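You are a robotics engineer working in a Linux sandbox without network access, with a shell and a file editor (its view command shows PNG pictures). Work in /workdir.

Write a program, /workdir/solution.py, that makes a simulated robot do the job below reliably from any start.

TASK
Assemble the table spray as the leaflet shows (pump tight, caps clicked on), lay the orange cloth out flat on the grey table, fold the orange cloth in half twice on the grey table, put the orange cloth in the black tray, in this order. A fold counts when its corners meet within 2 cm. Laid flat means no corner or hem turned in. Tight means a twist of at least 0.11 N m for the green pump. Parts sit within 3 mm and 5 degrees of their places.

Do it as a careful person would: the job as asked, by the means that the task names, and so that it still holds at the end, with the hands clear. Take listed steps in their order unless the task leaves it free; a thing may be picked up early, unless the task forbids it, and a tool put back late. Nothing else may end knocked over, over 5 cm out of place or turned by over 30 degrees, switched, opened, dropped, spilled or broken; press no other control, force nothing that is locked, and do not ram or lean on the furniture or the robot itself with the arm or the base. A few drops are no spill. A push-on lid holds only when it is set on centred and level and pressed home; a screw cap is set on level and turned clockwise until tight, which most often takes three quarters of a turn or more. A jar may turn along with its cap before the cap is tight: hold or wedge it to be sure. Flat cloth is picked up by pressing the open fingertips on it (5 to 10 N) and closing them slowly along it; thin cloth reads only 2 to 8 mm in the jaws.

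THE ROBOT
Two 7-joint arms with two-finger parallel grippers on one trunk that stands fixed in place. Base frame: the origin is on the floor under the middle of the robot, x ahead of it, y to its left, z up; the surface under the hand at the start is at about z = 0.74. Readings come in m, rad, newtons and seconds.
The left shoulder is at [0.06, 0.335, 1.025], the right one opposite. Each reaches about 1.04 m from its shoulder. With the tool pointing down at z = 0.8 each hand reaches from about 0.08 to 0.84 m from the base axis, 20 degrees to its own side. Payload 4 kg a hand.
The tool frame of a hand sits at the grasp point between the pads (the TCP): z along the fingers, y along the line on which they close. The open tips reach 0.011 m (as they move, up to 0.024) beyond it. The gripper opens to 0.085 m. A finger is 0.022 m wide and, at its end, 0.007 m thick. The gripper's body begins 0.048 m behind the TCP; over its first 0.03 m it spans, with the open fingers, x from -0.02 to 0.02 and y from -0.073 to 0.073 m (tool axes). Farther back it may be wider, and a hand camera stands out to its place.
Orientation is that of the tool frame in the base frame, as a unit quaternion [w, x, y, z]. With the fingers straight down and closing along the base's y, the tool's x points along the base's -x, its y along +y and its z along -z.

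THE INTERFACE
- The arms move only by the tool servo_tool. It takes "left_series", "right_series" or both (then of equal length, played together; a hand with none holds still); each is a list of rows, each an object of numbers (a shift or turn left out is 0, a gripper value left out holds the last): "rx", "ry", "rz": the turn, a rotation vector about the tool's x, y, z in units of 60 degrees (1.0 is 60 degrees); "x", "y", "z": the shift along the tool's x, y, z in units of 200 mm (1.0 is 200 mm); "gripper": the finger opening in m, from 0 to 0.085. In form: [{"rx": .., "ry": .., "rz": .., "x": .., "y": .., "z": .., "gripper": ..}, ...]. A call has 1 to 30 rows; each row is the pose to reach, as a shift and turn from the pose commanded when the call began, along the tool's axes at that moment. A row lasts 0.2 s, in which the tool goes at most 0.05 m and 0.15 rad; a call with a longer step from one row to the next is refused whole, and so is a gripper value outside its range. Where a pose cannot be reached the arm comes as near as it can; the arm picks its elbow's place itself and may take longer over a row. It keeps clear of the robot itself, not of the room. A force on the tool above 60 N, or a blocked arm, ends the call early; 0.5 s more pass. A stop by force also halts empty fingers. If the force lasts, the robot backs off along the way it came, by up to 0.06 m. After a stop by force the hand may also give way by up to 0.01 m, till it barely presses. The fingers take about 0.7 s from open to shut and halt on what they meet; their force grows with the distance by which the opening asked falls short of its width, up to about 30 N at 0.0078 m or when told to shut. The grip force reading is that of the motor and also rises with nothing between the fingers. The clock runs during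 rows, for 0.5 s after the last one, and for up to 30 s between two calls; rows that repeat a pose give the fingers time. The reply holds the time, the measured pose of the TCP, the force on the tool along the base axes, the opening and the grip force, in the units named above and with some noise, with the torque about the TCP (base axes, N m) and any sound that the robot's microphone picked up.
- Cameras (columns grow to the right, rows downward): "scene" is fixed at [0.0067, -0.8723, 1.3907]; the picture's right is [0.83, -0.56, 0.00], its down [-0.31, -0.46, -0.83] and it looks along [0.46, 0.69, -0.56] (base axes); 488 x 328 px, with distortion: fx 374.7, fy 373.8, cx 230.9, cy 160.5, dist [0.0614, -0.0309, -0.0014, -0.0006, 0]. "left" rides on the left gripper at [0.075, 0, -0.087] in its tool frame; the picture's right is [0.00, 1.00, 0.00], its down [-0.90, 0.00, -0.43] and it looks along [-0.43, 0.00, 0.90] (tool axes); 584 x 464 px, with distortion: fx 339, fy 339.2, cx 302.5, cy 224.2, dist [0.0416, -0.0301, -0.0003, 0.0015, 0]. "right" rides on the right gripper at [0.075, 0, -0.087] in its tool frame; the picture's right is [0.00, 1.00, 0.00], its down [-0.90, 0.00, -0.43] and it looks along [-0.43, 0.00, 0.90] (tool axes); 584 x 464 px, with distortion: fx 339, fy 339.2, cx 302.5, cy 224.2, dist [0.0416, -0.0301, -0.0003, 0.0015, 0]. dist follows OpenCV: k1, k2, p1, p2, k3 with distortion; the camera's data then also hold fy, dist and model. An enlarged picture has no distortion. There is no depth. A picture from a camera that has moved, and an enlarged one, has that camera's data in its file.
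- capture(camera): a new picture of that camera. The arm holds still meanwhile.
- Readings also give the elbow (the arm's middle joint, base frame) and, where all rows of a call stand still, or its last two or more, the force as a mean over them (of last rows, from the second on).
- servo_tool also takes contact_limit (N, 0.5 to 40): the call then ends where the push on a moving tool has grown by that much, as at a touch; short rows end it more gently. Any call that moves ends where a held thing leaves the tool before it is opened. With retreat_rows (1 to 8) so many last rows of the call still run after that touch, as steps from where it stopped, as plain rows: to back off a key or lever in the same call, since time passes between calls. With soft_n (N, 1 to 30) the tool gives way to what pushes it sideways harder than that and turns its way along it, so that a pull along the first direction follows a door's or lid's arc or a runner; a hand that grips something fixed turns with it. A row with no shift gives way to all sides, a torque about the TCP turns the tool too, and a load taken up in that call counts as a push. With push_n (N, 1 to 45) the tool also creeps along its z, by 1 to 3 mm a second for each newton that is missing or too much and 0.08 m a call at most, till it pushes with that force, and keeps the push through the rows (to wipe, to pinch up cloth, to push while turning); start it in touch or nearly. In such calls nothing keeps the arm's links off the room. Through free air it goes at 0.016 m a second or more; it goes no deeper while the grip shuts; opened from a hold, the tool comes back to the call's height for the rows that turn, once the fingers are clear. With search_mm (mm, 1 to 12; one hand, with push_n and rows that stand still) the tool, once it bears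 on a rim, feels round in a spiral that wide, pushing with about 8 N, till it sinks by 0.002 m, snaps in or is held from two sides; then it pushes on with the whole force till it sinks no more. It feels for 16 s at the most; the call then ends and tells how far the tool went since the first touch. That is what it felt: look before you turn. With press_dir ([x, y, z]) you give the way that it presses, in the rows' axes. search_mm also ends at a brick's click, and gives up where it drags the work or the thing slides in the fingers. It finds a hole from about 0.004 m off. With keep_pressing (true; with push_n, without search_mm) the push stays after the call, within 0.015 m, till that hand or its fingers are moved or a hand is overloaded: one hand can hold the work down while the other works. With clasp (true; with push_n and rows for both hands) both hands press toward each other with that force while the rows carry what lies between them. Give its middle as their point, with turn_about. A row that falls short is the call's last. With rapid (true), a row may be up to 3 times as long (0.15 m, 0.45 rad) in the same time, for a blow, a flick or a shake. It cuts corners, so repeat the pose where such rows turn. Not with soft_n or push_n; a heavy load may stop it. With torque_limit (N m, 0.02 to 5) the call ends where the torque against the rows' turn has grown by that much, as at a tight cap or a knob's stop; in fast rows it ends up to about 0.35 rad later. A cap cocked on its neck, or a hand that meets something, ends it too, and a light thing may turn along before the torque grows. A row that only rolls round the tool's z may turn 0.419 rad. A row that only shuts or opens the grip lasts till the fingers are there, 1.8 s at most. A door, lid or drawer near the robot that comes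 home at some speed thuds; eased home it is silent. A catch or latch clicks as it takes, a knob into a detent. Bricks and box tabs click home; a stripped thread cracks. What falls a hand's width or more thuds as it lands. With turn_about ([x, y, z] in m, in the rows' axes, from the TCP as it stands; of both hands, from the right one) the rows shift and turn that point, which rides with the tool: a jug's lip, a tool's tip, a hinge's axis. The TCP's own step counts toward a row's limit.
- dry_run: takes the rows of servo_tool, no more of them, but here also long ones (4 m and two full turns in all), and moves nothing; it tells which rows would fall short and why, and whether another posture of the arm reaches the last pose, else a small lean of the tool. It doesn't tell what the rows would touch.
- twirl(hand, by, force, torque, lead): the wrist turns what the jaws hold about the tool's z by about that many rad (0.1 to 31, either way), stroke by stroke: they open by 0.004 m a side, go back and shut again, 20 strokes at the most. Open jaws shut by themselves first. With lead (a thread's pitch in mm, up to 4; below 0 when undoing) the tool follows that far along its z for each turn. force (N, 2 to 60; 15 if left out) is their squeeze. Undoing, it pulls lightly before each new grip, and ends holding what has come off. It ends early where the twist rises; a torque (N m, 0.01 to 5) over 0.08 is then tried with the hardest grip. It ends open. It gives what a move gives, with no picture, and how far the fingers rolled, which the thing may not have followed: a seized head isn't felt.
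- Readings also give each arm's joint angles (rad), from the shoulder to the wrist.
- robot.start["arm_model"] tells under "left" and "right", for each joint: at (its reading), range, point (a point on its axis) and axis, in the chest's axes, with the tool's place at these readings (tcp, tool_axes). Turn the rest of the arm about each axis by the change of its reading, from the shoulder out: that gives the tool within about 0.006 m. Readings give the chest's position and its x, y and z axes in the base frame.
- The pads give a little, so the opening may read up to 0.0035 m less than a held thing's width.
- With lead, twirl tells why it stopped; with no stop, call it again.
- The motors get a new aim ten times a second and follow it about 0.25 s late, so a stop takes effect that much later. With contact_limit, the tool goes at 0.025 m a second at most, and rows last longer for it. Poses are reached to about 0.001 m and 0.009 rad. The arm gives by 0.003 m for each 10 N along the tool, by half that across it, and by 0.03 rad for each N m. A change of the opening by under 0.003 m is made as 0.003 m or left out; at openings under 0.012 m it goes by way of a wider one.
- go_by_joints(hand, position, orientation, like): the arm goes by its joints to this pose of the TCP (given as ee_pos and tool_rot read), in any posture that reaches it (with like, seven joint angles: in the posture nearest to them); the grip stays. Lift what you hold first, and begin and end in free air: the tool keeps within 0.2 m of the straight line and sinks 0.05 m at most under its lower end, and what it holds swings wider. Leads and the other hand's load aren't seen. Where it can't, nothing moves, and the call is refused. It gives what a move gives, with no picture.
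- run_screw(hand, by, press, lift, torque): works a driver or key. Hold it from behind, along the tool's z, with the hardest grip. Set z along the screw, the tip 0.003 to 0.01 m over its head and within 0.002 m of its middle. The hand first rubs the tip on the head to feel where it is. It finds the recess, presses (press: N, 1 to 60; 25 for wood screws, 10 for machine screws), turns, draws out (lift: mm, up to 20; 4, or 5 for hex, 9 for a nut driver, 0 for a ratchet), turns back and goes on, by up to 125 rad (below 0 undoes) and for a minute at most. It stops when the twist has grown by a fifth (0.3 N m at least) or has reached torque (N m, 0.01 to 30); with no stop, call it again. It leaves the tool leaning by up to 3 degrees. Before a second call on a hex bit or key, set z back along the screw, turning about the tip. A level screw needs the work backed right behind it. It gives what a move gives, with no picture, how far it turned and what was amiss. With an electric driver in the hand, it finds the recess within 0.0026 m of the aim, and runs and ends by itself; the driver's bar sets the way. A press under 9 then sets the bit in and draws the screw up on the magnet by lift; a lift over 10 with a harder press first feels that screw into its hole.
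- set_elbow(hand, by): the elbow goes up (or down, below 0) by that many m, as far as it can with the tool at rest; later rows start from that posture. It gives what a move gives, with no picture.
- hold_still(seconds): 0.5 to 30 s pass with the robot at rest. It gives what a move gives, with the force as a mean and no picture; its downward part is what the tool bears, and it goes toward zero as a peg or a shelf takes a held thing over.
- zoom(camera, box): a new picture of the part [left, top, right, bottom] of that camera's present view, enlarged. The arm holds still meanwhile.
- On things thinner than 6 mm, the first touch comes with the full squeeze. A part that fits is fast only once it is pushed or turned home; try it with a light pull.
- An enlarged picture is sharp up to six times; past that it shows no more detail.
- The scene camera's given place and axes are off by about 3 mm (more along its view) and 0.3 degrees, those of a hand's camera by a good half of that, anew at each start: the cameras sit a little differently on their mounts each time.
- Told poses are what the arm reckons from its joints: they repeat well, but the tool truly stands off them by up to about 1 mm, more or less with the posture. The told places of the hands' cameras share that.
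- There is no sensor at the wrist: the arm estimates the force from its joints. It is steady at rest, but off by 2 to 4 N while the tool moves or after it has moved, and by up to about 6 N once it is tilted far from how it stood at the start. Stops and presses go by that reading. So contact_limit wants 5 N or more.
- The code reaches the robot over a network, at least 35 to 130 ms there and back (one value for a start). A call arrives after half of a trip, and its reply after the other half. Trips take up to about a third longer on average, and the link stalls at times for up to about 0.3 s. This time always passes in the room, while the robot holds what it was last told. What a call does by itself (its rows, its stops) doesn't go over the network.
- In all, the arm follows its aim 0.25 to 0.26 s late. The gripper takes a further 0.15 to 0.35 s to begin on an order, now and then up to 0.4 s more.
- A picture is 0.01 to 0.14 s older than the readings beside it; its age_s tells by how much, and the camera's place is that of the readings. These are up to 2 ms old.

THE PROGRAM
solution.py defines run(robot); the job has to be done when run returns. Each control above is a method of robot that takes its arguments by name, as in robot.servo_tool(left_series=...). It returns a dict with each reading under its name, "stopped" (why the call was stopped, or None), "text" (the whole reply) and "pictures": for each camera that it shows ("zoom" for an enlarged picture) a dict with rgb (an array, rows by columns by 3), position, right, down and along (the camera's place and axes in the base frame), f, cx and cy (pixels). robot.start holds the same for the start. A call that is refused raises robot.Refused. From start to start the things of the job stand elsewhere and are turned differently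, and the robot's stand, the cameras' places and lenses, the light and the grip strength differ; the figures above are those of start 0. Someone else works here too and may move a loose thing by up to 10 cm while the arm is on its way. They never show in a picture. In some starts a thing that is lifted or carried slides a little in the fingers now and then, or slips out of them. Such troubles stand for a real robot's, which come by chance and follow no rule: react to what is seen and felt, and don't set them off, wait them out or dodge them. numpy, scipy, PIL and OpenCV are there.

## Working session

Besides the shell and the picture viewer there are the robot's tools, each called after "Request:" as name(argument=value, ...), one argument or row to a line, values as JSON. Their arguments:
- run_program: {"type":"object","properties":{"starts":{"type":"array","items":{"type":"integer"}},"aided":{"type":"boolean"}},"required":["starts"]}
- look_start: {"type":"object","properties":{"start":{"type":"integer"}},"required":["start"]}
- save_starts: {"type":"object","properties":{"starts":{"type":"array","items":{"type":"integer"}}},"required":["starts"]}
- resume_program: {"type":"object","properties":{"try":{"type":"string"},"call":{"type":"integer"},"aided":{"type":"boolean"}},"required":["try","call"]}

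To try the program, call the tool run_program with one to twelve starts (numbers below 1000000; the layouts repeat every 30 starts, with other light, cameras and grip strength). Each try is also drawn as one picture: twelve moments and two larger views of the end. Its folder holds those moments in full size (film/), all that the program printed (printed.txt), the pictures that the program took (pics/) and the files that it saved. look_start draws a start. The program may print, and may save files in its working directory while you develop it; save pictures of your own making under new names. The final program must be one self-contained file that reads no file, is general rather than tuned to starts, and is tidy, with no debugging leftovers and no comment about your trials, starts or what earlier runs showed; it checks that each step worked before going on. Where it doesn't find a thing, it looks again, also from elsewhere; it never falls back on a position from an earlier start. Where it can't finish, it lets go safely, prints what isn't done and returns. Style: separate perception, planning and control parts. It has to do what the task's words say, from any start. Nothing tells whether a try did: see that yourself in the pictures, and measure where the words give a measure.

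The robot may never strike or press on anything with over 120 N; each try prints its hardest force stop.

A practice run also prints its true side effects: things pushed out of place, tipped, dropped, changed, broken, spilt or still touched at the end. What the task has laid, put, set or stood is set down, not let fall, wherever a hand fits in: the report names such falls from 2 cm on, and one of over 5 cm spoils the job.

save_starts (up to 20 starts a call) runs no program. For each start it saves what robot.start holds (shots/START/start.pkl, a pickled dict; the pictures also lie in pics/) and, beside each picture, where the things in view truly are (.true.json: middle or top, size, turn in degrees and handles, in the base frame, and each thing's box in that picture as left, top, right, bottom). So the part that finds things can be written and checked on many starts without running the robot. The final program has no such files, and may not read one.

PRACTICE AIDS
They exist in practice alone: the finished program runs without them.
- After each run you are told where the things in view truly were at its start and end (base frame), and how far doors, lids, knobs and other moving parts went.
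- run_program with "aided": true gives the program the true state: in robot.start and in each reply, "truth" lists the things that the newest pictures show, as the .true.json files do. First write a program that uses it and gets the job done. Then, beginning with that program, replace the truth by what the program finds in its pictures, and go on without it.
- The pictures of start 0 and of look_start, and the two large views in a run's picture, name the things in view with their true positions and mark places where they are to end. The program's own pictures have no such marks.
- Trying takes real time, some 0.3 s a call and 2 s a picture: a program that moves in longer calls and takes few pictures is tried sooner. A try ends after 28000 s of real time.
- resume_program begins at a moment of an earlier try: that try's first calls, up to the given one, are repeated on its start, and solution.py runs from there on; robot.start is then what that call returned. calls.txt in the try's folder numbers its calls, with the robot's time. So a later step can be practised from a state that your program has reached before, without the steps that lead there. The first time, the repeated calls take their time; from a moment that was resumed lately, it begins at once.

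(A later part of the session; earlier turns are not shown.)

```bash
cd /workdir && cat src/32_plan_cloth.py
```

```text
# ======================================================================================
# Planning: the cloth
# ======================================================================================

HEM_PINCH = 0.04                                  # the opening from which the pads close
HOLD_SPAN = 0.272                                 # between two hands that hold the ends of an edge
LAY_STROKE = 0.32


@dataclass(frozen=True)
class Pinch:
    """Where the pads close on the cloth: square to the line along, which points to the other hand."""
    xy: np.ndarray
    along: np.ndarray

    @property
    def yaws(self):
        return bearing(self.along), bearing(self.along) + 180.0


@dataclass(frozen=True)
class Mat:
    """The free patch of table where the cloth is worked; a stroke that lays it out ends at x = end."""
    end: float
    y: float

    @property
    def centre(self):
        return np.array([self.end + 0.03 - CLOTH_SIDE / 2, self.y])

    def as_block(self):
        return Block(self.centre, 0.0, (CLOTH_SIDE / 2, CLOTH_SIDE / 2), 0.02)


def fingertips(xy, height, yaw, lean=(0.0, 0.0), opening=0.0):
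    return Pose(np.zeros(3), yaw, np.array(lean, float)).placing([0, 0, tip_reach(opening)], at(xy, height))


def stroke(end, way, hanging, drag, yaw, tilt=np.zeros(2), leans=(0.0, 0.0), low=0.012):
    """Poses that lay a hanging cloth down: its hem just touches and is drawn along, and the rest follows it."""
    start = end - way * (hanging + drag)
    marks = ((start, hanging + 0.04, leans[0]), (start, hanging + 0.01, leans[0]),
             (start + way * 0.045, hanging - 0.016, leans[0]), (end - way * drag * 0.55, low + 0.01, leans[1]),
             (end, low, leans[1]))
    return [fingertips(xy, height, yaw, tilt - way * lean) for xy, height, lean in marks]


def lay_stroke(mat, y, yaw, tilt, hanging=0.27):
    poses = stroke(np.array([mat.end, y]), AHEAD, 0.27, LAY_STROKE - 0.27, yaw, tilt, leans=(15.0, 0.0))
    return [pose.raised(hanging - 0.27) for pose in poses[:3]] + poses[3:]


def keeps_wound(side, first, last):
    """Whether the wrist can make the turn from one pose to the other without going round the other way."""
    return abs(wrist_roll(side, last) - wrist_roll(side, first) - (last.yaw - first.yaw)) < 120


def route_fitness(side, route, opening, solids):
    return fitness(side, route, opening, solids) - (0.0 if keeps_wound(side, route[0], route[-1]) else 1.0)


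def best_together(choices, opening, solids):
    """Of each hand's possible routes, those that suit the room and each other best."""
    rated = {side: sorted(((route_fitness(side, route, opening, solids) - 1e-4 * norm(route[0].lean), route)
                           for route in routes), key=lambda option: -option[0])[:4]
             for side, routes in choices.items()}
    if len(rated) == 1:
        return best((score, {side: route}) for side, options in rated.items() for score, route in options)
    return best((min(a, b, pair_gap({"left": left, "right": right}, opening)), {"left": left, "right": right})
                for a, left in rated["left"] for b, right in rated["right"])


def plan_mat(edge, solids):
    """The patch that keeps the cloth and both hands farthest from everything."""
    def rate(mat):
        square = np.array([(x, y) for x in np.linspace(-1, 1, 7) for y in np.linspace(-1, 1, 7)]) * CLOTH_SIDE / 2
        room = min(float(solid.distance(on_table(mat.centre + square, 0.005)).min()) for solid in solids)
        on_top = mat.centre[0] - CLOTH_SIDE / 2 - edge
        hands = min(max(fitness(side, lay_stroke(mat, mat.y + sign * HOLD_SPAN / 2, yaw, np.zeros(2))[::4],
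                                HEM_PINCH, solids) for yaw in (90.0, 270.0)) for side, sign in zip(SIDES, (1, -1)))
        return min(room, on_top, hands + 0.005, 0.02) + 0.1 * (min(room, 0.07) + min(on_top, 0.06) + hands)

    return best((rate(Mat(end, y)), Mat(end, y)) for y in np.arange(-0.3, 0.31, 0.015)
                for end in np.arange(0.0, 0.11, 0.015) + max(edge + 0.275, 0.205 + LAY_STROKE))[1]


def hem_pinch(cloth, index, way):
    """A pinch on the outline a little onward from index, one pad on the table and one well on the cloth."""
    for offset in np.arange(0.013, 0.04, 0.004):
        place = index + way * round(offset / STEP)
        along = unit(cloth.point(place + way * 12) - cloth.point(place - way * 3))
        inward = left_of(along) * way
        if cloth.depth(cloth.point(place) + inward * HEM_PINCH) > 0.006:
            break
    return Pinch(cloth.point(place) + inward * (HEM_PINCH / 2 - 0.003), along)


def hem_run(cloth, corner, way, corners):
    """How far the hem follows the outline from a corner, and whether it ends at the next corner."""
    bends, count = cloth.bends(0.012), len(cloth.outline)
    for steps in range(8, round(0.33 / STEP)):
        index = (corner + way * steps) % count
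        if index in corners:
            return steps * STEP, True
        if not cloth.hem[(index + way * np.arange(4)) % count].any() or bends[index] < -50:
            return steps * STEP, False
    return 0.24, False


def clutter(cloth, pinch):
    """From 0 to 1: how much of other layers' hems shows round a pinch."""
    return min(1.0, np.count_nonzero(np.linalg.norm(cloth.seams - pinch.xy, axis=1) < 0.03) / 40)


def ways_to_hold(cloth):
    """(worth, two pinches, the length of cloth between them), best first: a whole edge, then a corner and as much
    of its edge as shows, then any two places on the outline."""
    corners, holds = cloth.true_corners(), []
    for corner in corners:
        for way in (1, -1):
            run, closed = hem_run(cloth, corner, way, corners)
            for length in np.arange(run, 0.125, -0.025):
                pair = hem_pinch(cloth, corner, way), hem_pinch(cloth, corner + way * round(length / STEP), -way)
                whole_edge = closed and length == run and run > 0.2
                worth = 0.3 + min(length, 0.29) + 0.3 * whole_edge - 0.2 * sum(clutter(cloth, pinch) for pinch in pair)
                holds.append((worth, pair, HOLD_SPAN if whole_edge else min(length - 0.026, HOLD_SPAN)))
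    places = sorted({*corners, *range(0, len(cloth.outline), 20)})
    for first in places:
        for second in places:
            apart = norm(cloth.point(first) - cloth.point(second))
            if 0.13 < apart < 0.26 and 0 < (second - first) % len(cloth.outline) < len(cloth.outline) / 2:
                pair = hem_pinch(cloth, first, 1), hem_pinch(cloth, second, -1)
                hems = cloth.hem[cloth.stretch(first, 0, 0.03)].mean() + cloth.hem[cloth.stretch(second, -0.03, 0)].mean()
                holds.append((0.1 * hems + 0.12 * (first in corners or second in corners) + 0.1 * apart, pair, apart))
    return sorted(holds, key=lambda hold: -hold[0])


def hang_places(mat, span, corner_side):
    """The y of each hand; the one with the corner stays at the mat's side, so that the rest falls onto the mat."""
    middle = mat.y + (HOLD_SPAN - span) / 2 * (1 if corner_side == "left" else -1)
    return {"left": middle + span / 2, "right": middle - span / 2}


@dataclass(frozen=True)
class Lay:
    """Both hands' pinches, their attitudes while the cloth hangs, and the hand that has the corner."""
    pinches: dict
    hangs: dict
    span: float
    corner_side: str


def plan_lay(cloth, mat, solids, chance, daring):
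    """The best hold that the hands can take; daring lets chance favour other ones."""
    holds = [(worth + daring * chance.random(), pair, span) for worth, pair, span in ways_to_hold(cloth)]
    plans = []
    for worth, pair, span in sorted(holds, key=lambda hold: -hold[0])[:24]:
        if plans and worth < best(plans)[0]:
            break
        for hands in (SIDES, SIDES[::-1]):
            places, choices = hang_places(mat, span, hands[0]), {}
            for side, pinch, other in zip(hands, pair, pair[::-1]):
                inward = -LEFTWARD if side == "left" else LEFTWARD
                turn = nearest_turn(bearing(inward) - bearing(pinch.along), 0.0)
                choices[side] = [[fingertips(pinch.xy, 0.0, yaw, unit(other.xy - pinch.xy) * tilt, HEM_PINCH),
                                  *lay_stroke(mat, places[side], yaw + turn, inward * (12.0 if span < 0.2 else 0.0))[::4]]
                                 for yaw in pinch.yaws for tilt in (0.0, 15.0, -15.0)]
            score, routes = best_together(choices, HEM_PINCH, solids)
            swing = abs(nearest_turn(bearing(routes["left"][0].p - routes["right"][0].p), 90.0) - 90.0)
            if score > -0.004 and swing < 125:
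                plans.append((worth + score - AMPLE - swing * 3e-4,
                              Lay({side: routes[side][0] for side in SIDES}, {side: routes[side][-1] for side in SIDES},
                                  span, hands[0])))
    return best(plans)[1]


def plan_shake_out(cloth, mat, solids, chance):
    """One hand takes the top layer alone, if it can near a corner, and draws it out, so that the layers part."""
    corners = cloth.true_corners()
    places = [*chance.permutation(corners)[:int(chance.random() < 0.8) * 4], *chance.permutation(len(cloth.outline))[:20]]
    for index in map(int, places):
        inward = unit(cloth.centre - cloth.point(index))
        pinch = Pinch(cloth.point(index) + inward * 0.042, inward)
        score, routes = best(best_together({side: [[fingertips(pinch.xy, 0.0, yaw + turn, opening=HEM_PINCH),
                                                    fingertips(pinch.xy, 0.3, yaw + turn),
                                                    *lay_stroke(mat, mat.y, yaw + turn, np.zeros(2), 0.32)]
                                                   for yaw in pinch.yaws for turn in (0.0, 45.0, -45.0)]},
                                           HEM_PINCH, solids) for side in SIDES)
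        if score > 0 and cloth.depth(pinch.xy) > 0.015:
            return routes
    return None


@dataclass(frozen=True)
class Knack:
    """How a crease is pinched up and laid down again."""
    opening: float
    press: float
    hanging: float                                # the cloth's length below the fingertips
    drag: float = 0.055
    lean: float = 0.0                             # of the fingers toward the trailing cloth, at the end
    low: float = 0.012
    lead: float = 0.0                             # by which the half that ends underneath is taken longer
    release: float = 0.03
    inset: float = 0.016
    taut: float = 0.0
    speed: float = 0.011


def crease_route(middle, front, end, way, offset, tilt, twist, knack):
    """The route of a hand that holds a crease offset to the left of its middle, as seen toward front: it lifts
    the cloth, turns front into way, and lays it down with the middle at end."""
    turn = nearest_turn(bearing(way) - bearing(front), 0.0)
    start, top = end - way * (knack.hanging + knack.drag), knack.hanging + 0.04

    def hand(xy, height, share, opening=0.0):
        ahead = heading(bearing(front) + turn * share)
        aside = left_of(ahead) * np.sign(offset)
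        return fingertips(xy + aside * (abs(offset) + knack.taut * (height > 0)), height,
                          bearing(front) + turn * share + twist, -aside * tilt, opening)

    last = hand(end, 0.0, 1.0)
    return [hand(middle, 0.0, 0.0, knack.opening), hand(middle, 0.03, 0.0), hand(middle, top, 0.0),
            *(hand(middle + (start - middle) * share, top, share) for share in (0.33, 0.67)),
            *stroke(last.p[:2] + last.axes[:2, 2] * tip_reach(0.0), way, knack.hanging, knack.drag, last.yaw, last.lean,
                    (knack.lean / 2, knack.lean), knack.low)]


def plan_fold(middle, length, fronts, mat, solids, knack):
    """(margin, way, routes) for folding the cloth in half across one of the fronts. Both hands pinch up a ridge
    of that length; the crease is laid down toward way, and the half that lay toward front ends underneath."""
    def rate(front, way, spot, sign):
        choices = {side: [crease_route(middle - front * knack.lead / 2, front, spot + way * 0.055, way,
                                       hand * sign * (length / 2 - knack.inset), tilt, twist, knack)
                          for twist in (90.0, -90.0) for tilt in ((0.0,) if length > 0.2 else (0.0, 10.0, 20.0))]
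                   for side, hand in zip(SIDES, (1, -1))}
        margin, routes = best_together(choices, knack.opening, solids)
        return (min(margin, 0.01) - 2e-5 * abs(nearest_turn(bearing(way) - bearing(front), 0.0)) - 0.001 * way[1],
                (margin, way, routes))

    def options(spot):
        for front in fronts:
            for way in (heading(angle) for angle in ((0, 180) if length > 0.2 else range(0, 360, 45))):
                for sign in (1, -1):
                    if way @ front > -0.3 and min(left_of(front)[1] * sign, left_of(way)[1] * sign) > -0.4:
                        yield rate(front, way, spot, sign)

    return best(option for shift in (0.0, 0.04) for option in options(mat.centre + AHEAD * shift))[1]


def plan_stow(spine, outward, depth, goal, ways, floor, solids, knack, aside=0.0, trail=0.0):
    """(margin, way, route) for the right hand, which takes the folded cloth by its spine and lays it round goal."""
    bite = knack.opening - knack.inset

    def rate(way, twist):
        end = goal + way * (depth / 2 - bite - 0.004) + left_of(way) * aside
        route = crease_route(spine - outward * bite + left_of(outward) * aside, outward, end, way, 0.0, 0.0, twist,
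                             replace(knack, hanging=depth - bite + 0.3 * abs(aside)))
        route = [fingertips(spine - outward * (bite - knack.opening / 2) + left_of(outward) * aside, 0.0, route[0].yaw,
                            -outward * knack.lead, knack.opening),
                 route[1], *(pose.raised(0.03) for pose in route[2:6]), *(pose.raised(floor) for pose in route[6:])]
        if trail:
            first, last = route[1], route[-1]
            lifted = first.shifted(np.r_[outward * 0.01, trail - 0.03])
            entry = last.shifted(np.r_[-way * 0.16, 0.0]).at_z(lifted.p[2])
            route = [route[0], first, lifted, entry, *(last.shifted(np.r_[-way * back, 0.0]).at_z(z) for back, z in (
                (0.1, lifted.p[2]), (0.05, lifted.p[2]), (0.012, last.p[2] + 0.008))), last]
        opened = route[-1].shifted(np.r_[way * knack.release / 2, -knack.low])
        margin = min(route_fitness("right", route, 0.0, solids), fitness("right", [route[0], opened], knack.opening, solids))
        return min(margin, 0.004) + 0.001 * way @ outward - 1e-5 * abs(wrist_roll("right", route[0])), (margin, way, route)

    return best(rate(way, twist) for way in ways for twist in (90.0, -90.0))[1]


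def swing_round(held, goals):
    """Routes that raise the cloth and turn the line between the hands, without shortening it much on the way."""
    routes = {side: [] for side in SIDES}
    lines = [poses["left"].p[:2] - poses["right"].p[:2] for poses in (held, goals)]
    angles = nearest_turn(bearing(lines[0]), bearing(lines[1])), bearing(lines[1])
    for share, risen in ((0.0, 0.22), (0.33, 0.58), (0.66, 0.85), (1.0, 1.0)):
        between = {side: held[side].toward(replace(goals[side], yaw=nearest_turn(
            goals[side].yaw, held[side].yaw + angles[1] - angles[0])), share) for side in SIDES}
        middle = (between["left"].p[:2] + between["right"].p[:2]) / 2
        arm = heading(angles[0] + share * (angles[1] - angles[0])) * norm(lines[1]) / 2
        for side, sign in zip(SIDES, (1, -1)):
            z = held[side].p[2] + risen * (goals[side].p[2] - held[side].p[2])
            routes[side].append(replace(between[side], p=np.r_[middle + sign * arm, z]))
    return routes
```

```bash
cd /workdir && cat src/40_control.py src/42_cloth_work.py
```

```text
# ======================================================================================
# Control
# ======================================================================================

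MAX_ROWS = 30
FAST, GENTLE, SLOW = 0.045, 0.025, 0.008          # metres a row
TURN_STEP = 7.5                                   # degrees a row


class Arms:
    """Both arms, their grippers and the cameras."""

    def __init__(self, robot):
        self.robot = robot
        self.state = dict(robot.start)
        self.sounds = []
        self.busy = set()                         # hands that hold something down and must stay

    def call(self, control, **arguments):
        reply = getattr(self.robot, control)(**arguments)
        self.state.update(reply)
        self.sounds.append(str(reply.get("heard", "")))
        return reply

    # ---- readings

    def pose(self, side):
        """The measured pose, its yaw counted so that it tells how far the wrist is wound up."""
        pose = Pose.from_reading(self.state[side + "_ee_pos"], self.state[side + "_tool_rot"])
        roll = math.degrees(self.state[side + "_joint angles"][6]) * (1 if side == "right" else -1)
        return replace(pose, yaw=nearest_turn(pose.yaw, neutral_yaw(side, pose) + roll))

    def opening(self, side):
        return self.state[side + "_opening"]

    def force(self, side):
        return np.array(self.state[side + "_wrist_force"])

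    # ---- motion

    def play(self, tracks, grips=None, **options):
        """Runs through a list of poses for each hand, one a row; grips holds an opening or one for each row."""
        count = len(next(iter(tracks.values())))
        grips = {side: np.broadcast_to(grip, count) for side, grip in (grips or {}).items()}
        for first in range(0, count, MAX_ROWS):
            series = {}
            for side, track in tracks.items():
                rows = self._rows(self.pose(side), track[first:first + MAX_ROWS])
                for row, grip in zip(rows, grips[side][first:] if side in grips else ()):
                    row["gripper"] = float(grip)
                series[side + "_series"] = rows
            reply = self.call("servo_tool", **series, **options)
            if reply["stopped"] or any("out of reach" in key for key in reply):
                break
        return reply

    @staticmethod
    def _rows(origin, poses):
        """Rows from origin through the poses; a step that is too long is cut down to what a row allows."""
        back, rows = origin.axes.T, []
        shift, turn = np.zeros(3), Rotation.identity()
        for pose in poses:
            step = back @ (pose.p - origin.p) - shift
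            twist = (turn.inv() * Rotation.from_matrix(back @ pose.axes)).as_rotvec()
            shift = shift + step * min(1.0, 0.049 / max(norm(step), 1e-9))
            turn = turn * Rotation.from_rotvec(twist * min(1.0, 0.147 / max(norm(twist), 1e-9)))
            values = [*(shift / 0.2), *(turn.as_rotvec(degrees=True) / 60.0)]
            rows.append(dict(zip(("x", "y", "z", "rx", "ry", "rz"), map(float, values))))
        return rows

    def tracks(self, routes, speed, wound=False):
        """Poses, one a row, that take each hand through its waypoints, the hands in step."""
        last = {side: self.pose(side) for side in routes}
        tracks = {side: [] for side in routes}
        for waypoints in zip(*routes.values()):
            goals = dict(zip(routes, waypoints))
            if not wound:
                goals = {side: replace(goal, yaw=neutral_yaw(side, goal) + wrist_roll(side, goal))
                         for side, goal in goals.items()}
            rows = max(max(norm(goal.p - last[side].p) / speed,
                           math.hypot(goal.yaw - last[side].yaw, norm(goal.lean - last[side].lean)) / TURN_STEP)
                       for side, goal in goals.items())
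            rows = math.ceil(rows) if rows > 0.1 or not any(tracks.values()) else 0
            for side, goal in goals.items():
                tracks[side] += [last[side].toward(goal, (k + 1) / rows) for k in range(rows)]
            last = goals
        return tracks

    def move_all(self, routes, speed=FAST, grips=None, rest=0, **options):
        tracks = self.tracks(routes, speed)
        return self.play({side: track + track[-1:] * rest for side, track in tracks.items()}, grips, **options)

    def move(self, side, *waypoints, speed=FAST, grip=None, rest=0, **options):
        return self.move_all({side: waypoints}, speed, None if grip is None else {side: grip}, rest, **options)

    def miss(self, side, goal):
        return norm(self.pose(side).p - goal.p)

    def settle(self, side, goal, within=0.0004):
        """Corrects the last fraction of a millimetre."""
        for _ in range(3):
            if self.miss(side, goal) < within:
                break
            self.move(side, goal, speed=SLOW, rest=1)

    def stand(self, sides, grips, **options):
        """Rows without motion, one for each opening in grips."""
        return self.call("servo_tool", **{side + "_series": [{"gripper": float(grip)} for grip in grips]
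                                          for side in sides}, **options)

    def grip(self, side, opening):
        self.stand([side], [opening])
        return self.opening(side)

    # ---- travel

    def raise_elbow(self, side):
        if self.state[side + "_elbow"][2] < elbow_place(side, self.pose(side))[2] - 0.004:
            self.call("set_elbow", hand=side, by=0.3)

    def go(self, poses, grip=None):
        """Takes hands to poses by way of a height that clears what stands on the table. Idle hands are parked first;
        two that work together keep their elbows up, out of each other's way."""
        idle = {side: parked(side) for side in SIDES
                if side not in poses and side not in self.busy and self.miss(side, parked(side)) > 0.02}
        for goals in filter(None, (idle, poses)):
            routes = {side: [overhead(side, self.pose(side)), overhead(side, goal), goal] for side, goal in goals.items()}
            grips = {side: grip for side in goals if side in poses and grip is not None}
            if len(poses) == 2 and min(pose.p[2] for pose in poses.values()) < TRAVEL_Z - 0.1:
                self.move_all({side: route[:2] for side, route in routes.items()}, grips=grips)
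                for side in SIDES:
                    self.raise_elbow(side)
                routes = {side: route[1:] for side, route in routes.items()}
            self.move_all(routes, grips=grips)

    def go_alone(self, side, pose, grip=None):
        self.go({side: pose}, grip)

    # ---- pictures

    def capture(self, side):
        return View(self.call("capture", camera=side)["pictures"][side])

    def zoom(self, side, view, points, margin):
        """An enlarged picture of the part of the present view that holds the points."""
        return View(self.call("zoom", camera=side, box=view.box_round(points, margin))["pictures"]["zoom"], view.grey)
FIRST_FOLD = Knack(opening=0.055, press=10.0, hanging=0.125, lead=0.003)
SECOND_FOLD = Knack(opening=0.055, press=11.0, hanging=0.125, lead=0.008)
STOWING = Knack(opening=0.04, press=7.0, hanging=0.11, drag=0.025, low=0.008, inset=0.006, release=0.04, lead=0.0, speed=0.008)


class ClothWork:
    """Lays the cloth flat, folds it twice and puts it in the tray."""

    def __init__(self, arms, room, mat):
        self.arms, self.room, self.mat = arms, room, mat
        self.place = room.cloth.centre
        self.solids = [replace(solid, hollow=True) if solid is room.tray else solid for solid in room.solids()]
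        self.chance = np.random.default_rng(0)

    def look(self, height=0.5, level=0.004):
        """The whole cloth, from straight above."""
        for spot in [self.place] + [self.place + 0.15 * heading(angle) for angle in (0, 90, 180, 270)]:
            for _ in range(3):
                side, pose = plan_view(spot, height, self.solids)
                self.arms.go_alone(side, pose, 0.085)
                view = self.arms.capture(side)
                cloth = find_cloth(view, level)
                if cloth is None:
                    break
                if cloth.whole and norm(cloth.centre - spot) < 0.05:
                    close = find_cloth(self.arms.zoom(side, view, on_table(cloth.outline), 14), level)
                    cloth = close if close is not None and close.whole else cloth
                    break
                spot, height = cloth.centre, height if cloth.whole else 0.55
            if cloth is not None:
                self.place, self.room.cloth = cloth.centre, cloth
                return cloth
        raise Trouble("the cloth is nowhere to be seen")

    def press_on(self, poses, opening, press):
        arms = self.arms
        arms.go(poses={side: pose.raised(0.05) for side, pose in poses.items()}, grip=opening)
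        arms.move_all({side: [pose.raised(0.01)] for side, pose in poses.items()}, speed=0.012)
        arms.stand(poses, [opening] * 7, push_n=press)

    def pinch(self, poses, opening, press):
        """Presses the open pads on the cloth and closes them along it; tells whether each hand has some."""
        self.press_on(poses, opening, press)
        self.arms.stand(poses, [*np.linspace(opening, 0.013, 4)[1:], 0, 0], push_n=press)
        self.arms.move_all({side: [self.arms.pose(side).raised(0.012)] for side in poses}, speed=0.006)
        return self.holding(poses)

    def holding(self, sides):
        return all(self.arms.opening(side) > 0.0007 for side in sides)

    def let_go(self, sides, opening):
        arms = self.arms
        arms.stand(sides, [opening])
        backed = {side: arms.pose(side).shifted(-0.035 * arms.pose(side).axes[:, 2]) for side in sides}
        arms.move_all({side: [pose, pose.raised(0.06)] for side, pose in backed.items()}, speed=0.015)
        MARK("free")

    def stretch(self, hang, span, most):
        """Moves the hands apart until the cloth between them is taut; gives their distance then."""
        arms = self.arms
        for _ in range(3):
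            arms.move_all(hang(most), speed=0.004, contact_limit=5)
            line = arms.pose("left").p - arms.pose("right").p
            span = min(most, span + norm(line) - norm(hang(span)["left"][0].p - hang(span)["right"][0].p))
            if (arms.force("right") - arms.force("left")) @ unit(line) > 3.0 or span > most - 0.004:
                break
        return span - 0.004

    def lay(self, plan):
        """Lifts the cloth by two places, lets it hang and draws it down onto the mat."""
        arms, mat = self.arms, self.mat
        if not self.pinch(plan.pinches, HEM_PINCH, 7):
            return self.let_go(SIDES, 0.055)
        held = {side: arms.pose(side) for side in SIDES}
        line = held["left"].p[:2] - held["right"].p[:2]
        slack = max(min(norm(line), plan.span) - 0.015, 0.11)

        def hang(span):
            return {side: [fingertips([mat.end - LAY_STROKE + 0.08, y], 0.34, plan.hangs[side].yaw, plan.hangs[side].lean)]
                    for side, y in hang_places(mat, plan.span, plan.corner_side).items()
                    for y in [y + (span - plan.span) / 2 * (1 if side == "left" else -1)]}

        arms.move_all(swing_round(held, {side: poses[0] for side, poses in hang(slack).items()}), speed=0.03)
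        span = self.stretch(hang, slack, min(plan.span + 0.06, 0.29))
        log("SPAN", mm(plan.span), mm(span))
        hanging = 0.27 + 0.35 * max(0.0, HOLD_SPAN - span)
        strokes = {side: lay_stroke(mat, y, plan.hangs[side].yaw, plan.hangs[side].lean, hanging)
                   for side, y in hang_places(mat, span, plan.corner_side).items()}
        self.draw_down(strokes, 0.016)
        self.let_go(SIDES, 0.055)
        self.place = mat.centre + AHEAD * 0.02

    def draw_down(self, routes, speed):
        """Runs the routes, with a rest for the cloth to hang still before their last poses."""
        self.arms.move_all({side: route[:-4] for side, route in routes.items()}, speed=0.016, rest=2)
        MARK("hang")
        self.arms.move_all({side: route[-4:] for side, route in routes.items()}, speed=speed)
        MARK("down")

    def lift_and_lay(self, routes, opening, press, release, speed):
        held = self.pinch({side: route[0] for side, route in routes.items()}, opening, press)
        MARK("pinched")
        if held:
            self.draw_down({side: route[1:] for side, route in routes.items()}, speed)
            self.place = self.mat.centre
        self.let_go(list(routes), release)

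    def shake_out(self, cloth):
        routes = plan_shake_out(cloth, self.mat, self.solids, self.chance)
        if routes is None:
            raise Trouble("the cloth is out of reach")
        self.lift_and_lay(routes, HEM_PINCH, 5, 0.055, 0.02)

    def flatten(self):
        """Lays the cloth out again and again until it is flat; when that brings nothing, shakes it out."""
        stale, largest = 0, 0.0
        for _ in range(16):
            cloth = self.look()
            SEEN("lay", cloth)
            if lies_flat(cloth):
                return cloth
            stale, largest = 0 if cloth.area > largest + 0.004 else stale + 1, max(largest, cloth.area)
            plan = plan_lay(cloth, self.mat, self.solids, self.chance, 0.15 * stale) if stale < 3 else None
            if plan is None:
                self.shake_out(cloth)
                stale, largest = 0, 0.0
            else:
                self.lay(plan)
        raise Trouble("the cloth does not come to lie flat")

    def fold(self, cloth, across, knack):
        """Halves the cloth's extent along across; gives the way that the new crease faces."""
        corners = cloth.quadrangle()[0]
        ends = [side_toward(corners, sign * left_of(across))[0] for sign in (1, -1)]
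        front = -left_of(unit(ends[0] - ends[1]))
        margin, way, routes = plan_fold(np.mean(ends, axis=0), norm(ends[0] - ends[1]), FRONTS(front), self.mat,
                                        self.solids, knack)
        log("FOLDPLAN", mm(margin), way, [np.round(r[0].lean) for r in routes.values()])
        if margin < -0.003:
            return None
        self.lift_and_lay(routes, knack.opening, knack.press, knack.release, knack.speed)
        return way

    def scoop(self, way, openings, press):
        """Changes the opening while the pad that is farther from way stays where it presses the cloth down."""
        pose, first = self.arms.pose("right"), self.arms.opening("right")
        track = [pose.shifted(np.r_[way, 0.0] * ADV[0] * (max(opening, 0.008) - max(first, 0.008)) / 2) for opening in openings]
        self.arms.play({"right": track}, {"right": openings}, **({"push_n": press} if press else {}))

    def stow(self, cloth, spine_way, goal, ways, floor, knack, aside=0.0, trail=0.0):
        arms = self.arms
        spine, outward, depth = side_toward(cloth.quadrangle()[0], spine_way)
        margin, way, route = plan_stow(spine, outward, depth, goal, ways, floor, self.solids, knack, aside, trail)
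        log("STOWPLAN", mm(margin), way, mm(depth))
        if margin < -0.003:
            return None
        self.press_on({"right": route[0]}, knack.opening, knack.press)
        self.scoop(outward, [*np.arange(knack.opening, 0.012, -0.004)[1:], 0.0, 0.0, 0.0, 0.0], knack.press)
        MARK("pinched")
        self.draw_down({"right": route[1:]}, knack.speed)
        if RELPRESS[0]:
            arms.stand(["right"], [0.0] * 5, push_n=RELPRESS[0])
        self.scoop(way, [*np.arange(0.013, knack.release, 0.004), knack.release, knack.release], RELPRESS[0])
        MARK("opened")
        self.let_go(["right"], knack.release)
        self.place = goal
        return way
```

```bash
cd /workdir && cat src/34_plan_spray.py src/43_assembly.py
```

```text
# ======================================================================================
# Planning: the spray. The right hand holds the bottle from the side, the left one brings the parts.
# ======================================================================================

SIGHT_RANGE = 0.25                                # from the camera down to a mark that is measured
HOLD_HEIGHT, HOLD_BEYOND = 0.056, 0.012           # the holding hand's TCP over the table; the bottle's axis ahead of it
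YAWS = np.arange(0.0, 360.0, 15.0)


def sight_pose(xy, height, yaw):
    return Pose(np.zeros(3), yaw).placing(CAMERA_AT, at(xy, height + SIGHT_RANGE))


def grip_pose(part, xy, underside, yaw, tilt=0.0):
    """The left hand's pose with the upright part in it; a tilt turns the hand about the line on which it closes."""
    pads = at(xy, underside + part.grip - 0.02 + 0.011 * abs(math.sin(math.radians(tilt))))
    return Pose(np.zeros(3), yaw, heading(yaw) * tilt).placing([0, 0, 0.02], pads)


def open_for(part):
    return 2 * part.radius + 0.02


def beside(other, poses, opening):
    """The left hand's margin to the right one, which stands still at other."""
    if other is None:
        return AMPLE
    return min([AMPLE] + [arm_gap({"left": pose, "right": other}, opening) for pose in poses])


def plan_attitude(route, opening, solids, other=None, tilts=(0.0,)):
    """(margin, yaw, tilt) for the left hand, where route gives its poses for a yaw and a tilt."""
    def rate(yaw, tilt):
        poses = route(yaw, tilt)
        margin = min(fitness("left", poses, opening, solids), beside(other, poses, opening))
        worth = min(margin, 0.02) - 2e-5 * abs(wrist_roll("left", poses[0])) - 0.0012 * abs(tilt)
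        return worth, (margin, float(yaw), tilt)

    return best(rate(yaw, tilt) for tilt in tilts for yaw in YAWS)[1]


def plan_pick(part, room, other):
    """(margin, yaw, tilt) for measuring a part, taking it and carrying it to the bottle."""
    xy = room.places[part]
    margin, yaw, tilt = plan_attitude(
        lambda yaw, tilt: [grip_pose(part, xy, part.stands, yaw, tilt), sight_pose(xy, part.stands + part.mark_height, yaw)],
        open_for(part), room.solids([part]), other, (0.0,) if part is PUMP else (0.0, 12.0, -12.0))
    carried = [overhead("left", Pose(at(place, 0.1), yaw)).raised(0.025 - part.grip)
               for place in np.linspace(xy, room.places[BOTTLE], 5)[:-1]]
    return min(margin, beside(other, carried, 2 * part.radius)), yaw, tilt


def plan_fitting(part, room, other, tilt):
    """The yaw for measuring the bottle with the part in hand, and for setting the part on it."""
    def route(yaw, tilt):
        sight = sight_pose(room.places[BOTTLE], BOTTLE.height, yaw)
        return [grip_pose(part, room.places[BOTTLE], part.seat, yaw, tilt), sight, sight.raised(0.025 - part.grip)]

    return plan_attitude(route, 2 * part.radius + 0.012, room.solids([BOTTLE]), other, (tilt,))[1]


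def plan_hold(xy, room):
    """(margin, pose) for the right hand on a bottle at xy, its camera up and its arm far from the loose parts."""
    def rate(azimuth, dip):
        way = heading(azimuth)
        pose = Pose(at(xy - way * HOLD_BEYOND, HOLD_HEIGHT), azimuth + 180.0, way * (90.0 - dip))
        askew = abs(azimuth - bearing(pose.wrist - SHOULDER["right"]) - 8.0)
        margin = min(fitness("right", [pose, pose.raised(0.06), overhead("right", pose)], 0.085, solids),
                     (askew - 30.0) * 0.001)      # a level hand in line with its arm winds the wrist to its stops
        if margin > 0:
            margin = min(margin, max(beside(pose, [grip_pose(RING, xy, RING.seat, azimuth + turn)], 0.04)
                                     for turn in (90.0, 180.0, 270.0)))
        arm = np.linspace(pose.p, pose.wrist, 8)[2:, :2]
        apart = min([0.14] + [np.linalg.norm(arm - place, axis=1).min() for place in room.loose()])
        return min(margin, 0.008) + 0.04 * apart - 1e-4 * dip + 2e-5 * askew, (margin, pose)

    solids = room.obstacles([BOTTLE])
    return best(rate(azimuth, dip) for azimuth in np.arange(0.0, 161.0, 8.0) for dip in (10.0, 16.0))[1]


def plan_shift(room, worth, count=12):
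    """(goal, yaw) for carrying the bottle straight across free table, just off it, to the spot of most worth."""
    start, solids = room.places[BOTTLE], room.obstacles([BOTTLE])
    spots = grid((room.edge + 0.07, -0.1), (0.76, room.left_end - 0.06), 0.025).reshape(-1, 2)
    paths = on_table(np.linspace(start, spots, 30)[1:], 0.005)
    gaps = np.min([solid.distance(paths.reshape(-1, 3)) for solid in solids], axis=0).reshape(paths.shape[:2])
    free = (gaps.min(axis=0) > BOTTLE.radius + np.minimum(0.008, gaps[0].min() - BOTTLE.radius)) & (gaps[-1] > 0.055)
    underside = room.bottle_height - BOTTLE.height
    for spot in sorted(spots[free], key=lambda spot: -worth(spot))[:count]:
        margin, yaw, _ = plan_attitude(
            lambda yaw, _: [grip_pose(BOTTLE, xy, underside, yaw) for xy in np.linspace(start, spot, 4)], 0.06, solids)
        if margin > 0.003:
            yield spot, yaw


def plan_station(room):
    """Where to take the bottle so that the hands have room round it; None if they have that where it stands."""
    def roomy(xy):
        return min([0.1] + [norm(xy - place) for place in room.loose()])

    start = room.places[BOTTLE]
    if plan_hold(start, room)[0] > 0.004 and roomy(start) > 0.06:
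        return None
    return next(((spot, yaw) for spot, yaw in plan_shift(room, lambda spot: roomy(spot) - 0.1 * norm(spot - start), 80)
                 if plan_hold(spot, room)[0] > 0.008), None)

class Assembly:
    """Puts the ring, the pump, the button and the cover on the bottle."""

    def __init__(self, arms, room):
        self.arms, self.room = arms, room
        self.hold = None                          # the right hand's pose while it has the bottle
        self.squint = np.zeros(2)                 # the left camera's error, in axes that turn with the hand
        self.top = BOTTLE                         # the part whose mark shows on the bottle
        self.seated = None                        # the left hand's pose once the part in it is on its seat
        self.tilt = 0.0                           # of the left hand against the part in it

    # ---- looking

    def sight(self, part, xy, height, yaw):
        """The exact place of the part's mark, if it is near xy."""
        for _ in range(3):
            self.arms.go_alone("left", sight_pose(xy, height, yaw))
            view = self.arms.capture("left")
            clearness, seen = find_part([view], part, xy - 0.02, xy + 0.02, height=height)
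            if clearness < FAINT_MARK:
                return None
            if norm(seen - view.origin[:2]) < 0.0055:
                seen = centre_mark(self.arms.zoom("left", view, on_table([seen], height), 50), part, seen, height)
                return None if seen is None else seen - self.squint @ [heading(yaw), heading(yaw + 90)]
            xy = seen
        return None

    def still_there(self, side, part, xy, height):
        """A last glance before the hand goes down."""
        clearness, seen = find_part([self.arms.capture(side)], part, xy - 0.01, xy + 0.01, height=height)
        log("GLANCE", side, part.name, round(clearness, 2), mm(seen - xy))
        return clearness > 0.5 * FAINT_MARK and norm(seen - xy) < 0.012

    @property
    def top_height(self):
        return self.top.seat + self.top.mark_height

    def find_bottle(self, yaw=None):
        """Measures where the bottle stands, and looks round if it has gone."""
        room = self.room
        for attempt in range(4):
            way = yaw if yaw is not None else plan_attitude(
                lambda yaw, _: [sight_pose(room.places[BOTTLE], self.top_height, yaw)], 0.04, room.solids(), self.hold)[1]
            xy = self.sight(self.top, room.places[BOTTLE], self.top_height, way)
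            if xy is not None:
                room.note(BOTTLE, xy)
                return xy
            self.look_round(BOTTLE, attempt)
        raise Trouble("the bottle is not to be seen standing")

    def calibrate(self):
        """Measures the bottle from two opposite sides; half the difference is the camera's error."""
        room = self.room
        for _ in range(3):
            yaw = plan_attitude(lambda yaw, _: [sight_pose(room.places[BOTTLE], BOTTLE.height, yaw + turn)
                                                for turn in (0.0, 180.0)], 0.085, room.solids())[1]
            first, second = self.find_bottle(yaw), self.find_bottle(yaw + 180.0)
            if norm(first - second) < 0.011:
                self.squint = np.array([heading(yaw), heading(yaw + 90)]) @ (first - second) / 2
                return room.note(BOTTLE, (first + second) / 2)
        raise Trouble("the camera's pictures do not agree")

    def look_round(self, missed, attempt):
        """Finds the loose things anew, each time from other places; every other time, not where one was missed."""
        self.let_bottle_go()
        room, views = self.room, look_down(self.arms, ["left"], VIEW_SHIFTS[attempt % len(VIEW_SHIFTS)])["left"]
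        for part, xy in list(room.places.items()):
            mark = (self.top, self.top_height) if part is BOTTLE else (part, None)
            note_part(room, views, part, *mark, ruled_out=[xy] if part is missed and attempt % 2 else [])

    # ---- the bottle

    def shift_bottle(self, spot, yaw):
        """Carries the bottle to the spot, so near the table that it would stay upright if it slipped."""
        arms, room = self.arms, self.room
        grasp = grip_pose(BOTTLE, room.places[BOTTLE], room.bottle_height - BOTTLE.height, yaw)
        goal = grasp.shifted(np.r_[spot - room.places[BOTTLE], 0.0])
        if self.close_on(self.top, room.places[BOTTLE], self.top_height, grasp, 0.062):
            arms.move("left", grasp.raised(0.004), speed=0.004)
            arms.move("left", goal.raised(0.004), speed=0.012, contact_limit=8)
            arms.move("left", arms.pose("left").at_z(goal.p[2] - 0.002), speed=0.002, contact_limit=5)
            room.note(BOTTLE, arms.pose("left").p[:2])
        arms.grip("left", 0.062)
        arms.move("left", arms.pose("left").raised(0.07), speed=GENTLE)
        self.find_bottle()

    def hold_bottle(self):
        arms, room = self.arms, self.room
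        for _ in range(4):
            margin, pose = plan_hold(room.places[BOTTLE], room)
            log("HOLD", margin, bearing(pose.lean), norm(pose.lean))
            if margin < -0.004:
                break
            arms.go_alone("right", pose.raised(room.bottle_height + 0.012), 0.085)
            if self.still_there("right", self.top, room.places[BOTTLE], self.top_height):
                if not arms.move("right", pose, speed=0.015, contact_limit=12)["stopped"]:
                    arms.stand(["right"], [0.056, 0.05, 0.046, 0.042, 0.0, 0.0])
                self.hold = pose
                arms.busy.add("right")
                if self.gripping("right", BOTTLE):
                    return
                self.let_bottle_go()
            self.find_bottle()
        raise Trouble("the bottle cannot be held")

    def let_bottle_go(self):
        if self.hold is not None:
            self.arms.go({"left": parked("left")})
            self.arms.grip("right", 0.085)
            self.arms.move("right", self.hold.raised(self.room.bottle_height + 0.012), speed=GENTLE)
            self.hold = None
            self.arms.busy.clear()

    # ---- the parts

    def gripping(self, side, part):
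        return -0.0045 < self.arms.opening(side) - 2 * part.radius < 0.0015

    def close_on(self, part, xy, height, grasp, opening):
        """Goes down round the part whose mark is at xy and that height, and shuts the fingers."""
        arms = self.arms
        arms.go_alone("left", grasp.raised(0.06), opening)
        if not self.still_there("left", part, xy, height):
            return False
        for _ in range(2):
            if arms.miss("left", grasp) > 0.002:
                arms.move("left", grasp, speed=SLOW, contact_limit=7)
        if arms.miss("left", grasp) > 0.002:
            return False
        arms.settle("left", grasp)
        return arms.grip("left", 0.0) > 0.008

    def take(self, part):
        arms, room = self.arms, self.room
        for attempt in range(6):
            margin, yaw, tilt = plan_pick(part, room, self.hold)
            if margin < min(0.006, plan_pick(part, room, None)[0]):
                self.let_bottle_go()
                margin, yaw, tilt = plan_pick(part, room, None)
            log("PICK", part.name, margin, yaw, tilt)
            xy = self.sight(part, room.places[part], part.stands + part.mark_height, yaw)
            if xy is None:
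                self.look_round(part, attempt)
                continue
            room.note(part, xy)
            grasp = grip_pose(part, xy, part.stands, yaw, tilt)
            if self.close_on(part, xy, part.stands + part.mark_height, grasp, open_for(part)) and self.gripping("left", part):
                arms.move("left", grasp.raised(0.095 if part is PUMP else 0.01), speed=0.012)
                if self.gripping("left", part):
                    del room.places[part]
                    self.tilt = tilt
                    return
            arms.grip("left", open_for(part))
        raise Trouble(f"the {part.name} cannot be taken")

    def bring(self, part):
        """Lowers the part onto the bottle till it bears; tells whether it is still in the hand."""
        arms, room = self.arms, self.room
        for _ in range(4):
            if self.hold is None:
                self.find_bottle()
                self.hold_bottle()
            yaw = plan_fitting(part, room, self.hold, self.tilt)
            xy = self.find_bottle(yaw)
            if self.hold is not None:
                above = grip_pose(part, xy, room.bottle_height + 0.008, yaw, self.tilt)
                self.seated = grip_pose(part, xy, part.seat, yaw, self.tilt)
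                arms.move("left", above.at_z(max(arms.pose("left").p[2], above.p[2])), above, speed=GENTLE)
                arms.settle("left", above, 0.0003)
                HOOK("above", part)
                if self.gripping("left", part):
                    arms.move("left", self.seated, speed=0.004, contact_limit=6)
                HOOK("bears", part)
                return self.gripping("left", part)
        raise Trouble("the bottle does not stay in the hand")

    def short_of_seat(self):
        return self.arms.pose("left").p[2] - self.seated.p[2]

    def push(self, force, rows=8, **options):
        down = [float(value) for value in self.arms.pose("left").axes.T @ -UP]
        self.arms.stand(["left"], [0.0] * rows, push_n=force, press_dir=down, **options)

    def feel_in(self, force, enough):
        """Feels for the way in, in ever wider spirals, till the part is that near its seat."""
        for width in (3, 6):
            if self.short_of_seat() > enough:
                self.push(force, 3, search_mm=width)

    def leave(self, part):
        self.arms.grip("left", 2 * part.radius + 0.012)
        self.arms.move("left", self.arms.pose("left").raised(0.06), speed=GENTLE)
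        self.room.bottle_height = max(self.room.bottle_height, part.seat + part.height)
        HOOK("left", part)

    def slip_on(self, part):
        self.feel_in(5, 0.003)
        self.leave(part)
        return True

    def twirl(self, by, torque):
        """Turns the pump; tells whether the twist rose to that torque."""
        reply = self.arms.call("twirl", hand="left", by=by, force=15.0, torque=torque, lead=math.copysign(3.0, by))
        return "twist" in (reply["stopped"] or "")

    def screw_on(self, part):
        self.feel_in(6, 0.0095)
        tight = any(self.twirl(16.0, 0.16) for _ in range(2))
        if tight:
            self.twirl(0.5, 0.25)
        self.leave(part)
        return tight

    def clicked(self):
        return any("snap" in sound or "click" in sound for sound in self.arms.sounds)

    def click_on(self, part):
        """Pushes the cap home; if no click is heard, presses it with the fingertips and feels how high it stands."""
        arms = self.arms
        arms.sounds.clear()
        self.push(14)
        if not self.clicked():
            self.push(22)
            self.feel_in(22, 0.0025)
        self.leave(part)
        if self.clicked():
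            return True
        top = fingertips(self.room.places[BOTTLE], part.seat + part.height, self.seated.yaw)
        arms.grip("left", 0.0)
        arms.move("left", top.raised(0.015), top.raised(-0.003), speed=0.004, contact_limit=6)
        pressed = arms.pose("left").p[2] > top.p[2] - 0.002
        if pressed:
            self.push(28, 10)
        home = pressed and abs(arms.pose("left").p[2] - top.p[2]) < 0.002
        arms.move("left", self.seated.raised(0.06), speed=GENTLE, grip=open_for(part))
        return home

    def gap_below(self, part):
        """How far the part stands off its seat, by comparison with the ring; None if it is not on the bottle."""
        xy = self.room.places[BOTTLE]
        if part is BUTTON:                        # it shows only from above
            return 0.0 if self.still_there("left", part, xy, part.seat + part.height) else None
        view = self.arms.capture("right")
        gap, ring_gap = gap_below(view, part, xy), gap_below(view, RING, xy)
        log("RAWGAP", gap, ring_gap)
        return None if None in (gap, ring_gap) else gap - min(ring_gap, 0.007)

    def take_again(self, part, gap):
        """Grips a part that sits on the bottle but is not fast; a pump that went on askew is undone."""
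        arms = self.arms
        arms.move("left", self.seated.raised(0.05), self.seated.raised(gap), speed=SLOW, grip=open_for(part))
        arms.grip("left", 0.0)
        if part is PUMP and gap > 0.002:
            self.twirl(-8.0, 0.3)
            arms.grip("left", 0.0)
            self.push(5)

    def mount(self, part, fasten):
        """Fits the part and checks it; one that got lost on the way is looked for on the table."""
        for attempt in range(3):
            place = self.room.places[part]
            self.take(part)
            for _ in range(3 if self.bring(part) else 0):
                fast, gap = fasten(part), self.gap_below(part)
                log("GAP", part.name, fast, gap)
                if gap is None:
                    break
                if fast and gap < 0.0025:
                    return
                self.take_again(part, gap)
            self.arms.grip("left", open_for(part))
            self.room.places[part] = place
            self.look_round(part, attempt)
        raise Trouble(f"the {part.name} does not go on")

    def run(self):
        self.calibrate()
        station = plan_station(self.room)
        if station is not None:
            self.shift_bottle(*station)
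        for part, fasten in ((RING, self.slip_on), (PUMP, self.screw_on), (BUTTON, self.click_on), (COVER, self.click_on)):
            self.mount(part, fasten)
            if part in (PUMP, COVER):
                self.top = part
        self.let_bottle_go()
        self.find_bottle()

    def set_aside(self, mat):
        """Takes the finished spray out of the cloth's way."""
        def worth(spot):
            return min(spot[1] - mat.y, 0.33) - 0.05 * norm(spot - self.room.places[BOTTLE])

        for _ in range(2):
            plan = next(plan_shift(self.room, worth), None) if worth(self.room.places[BOTTLE]) < 0.27 else None
            if plan is not None and worth(plan[0]) > worth(self.room.places[BOTTLE]) + 0.02:
                self.shift_bottle(*plan)
```

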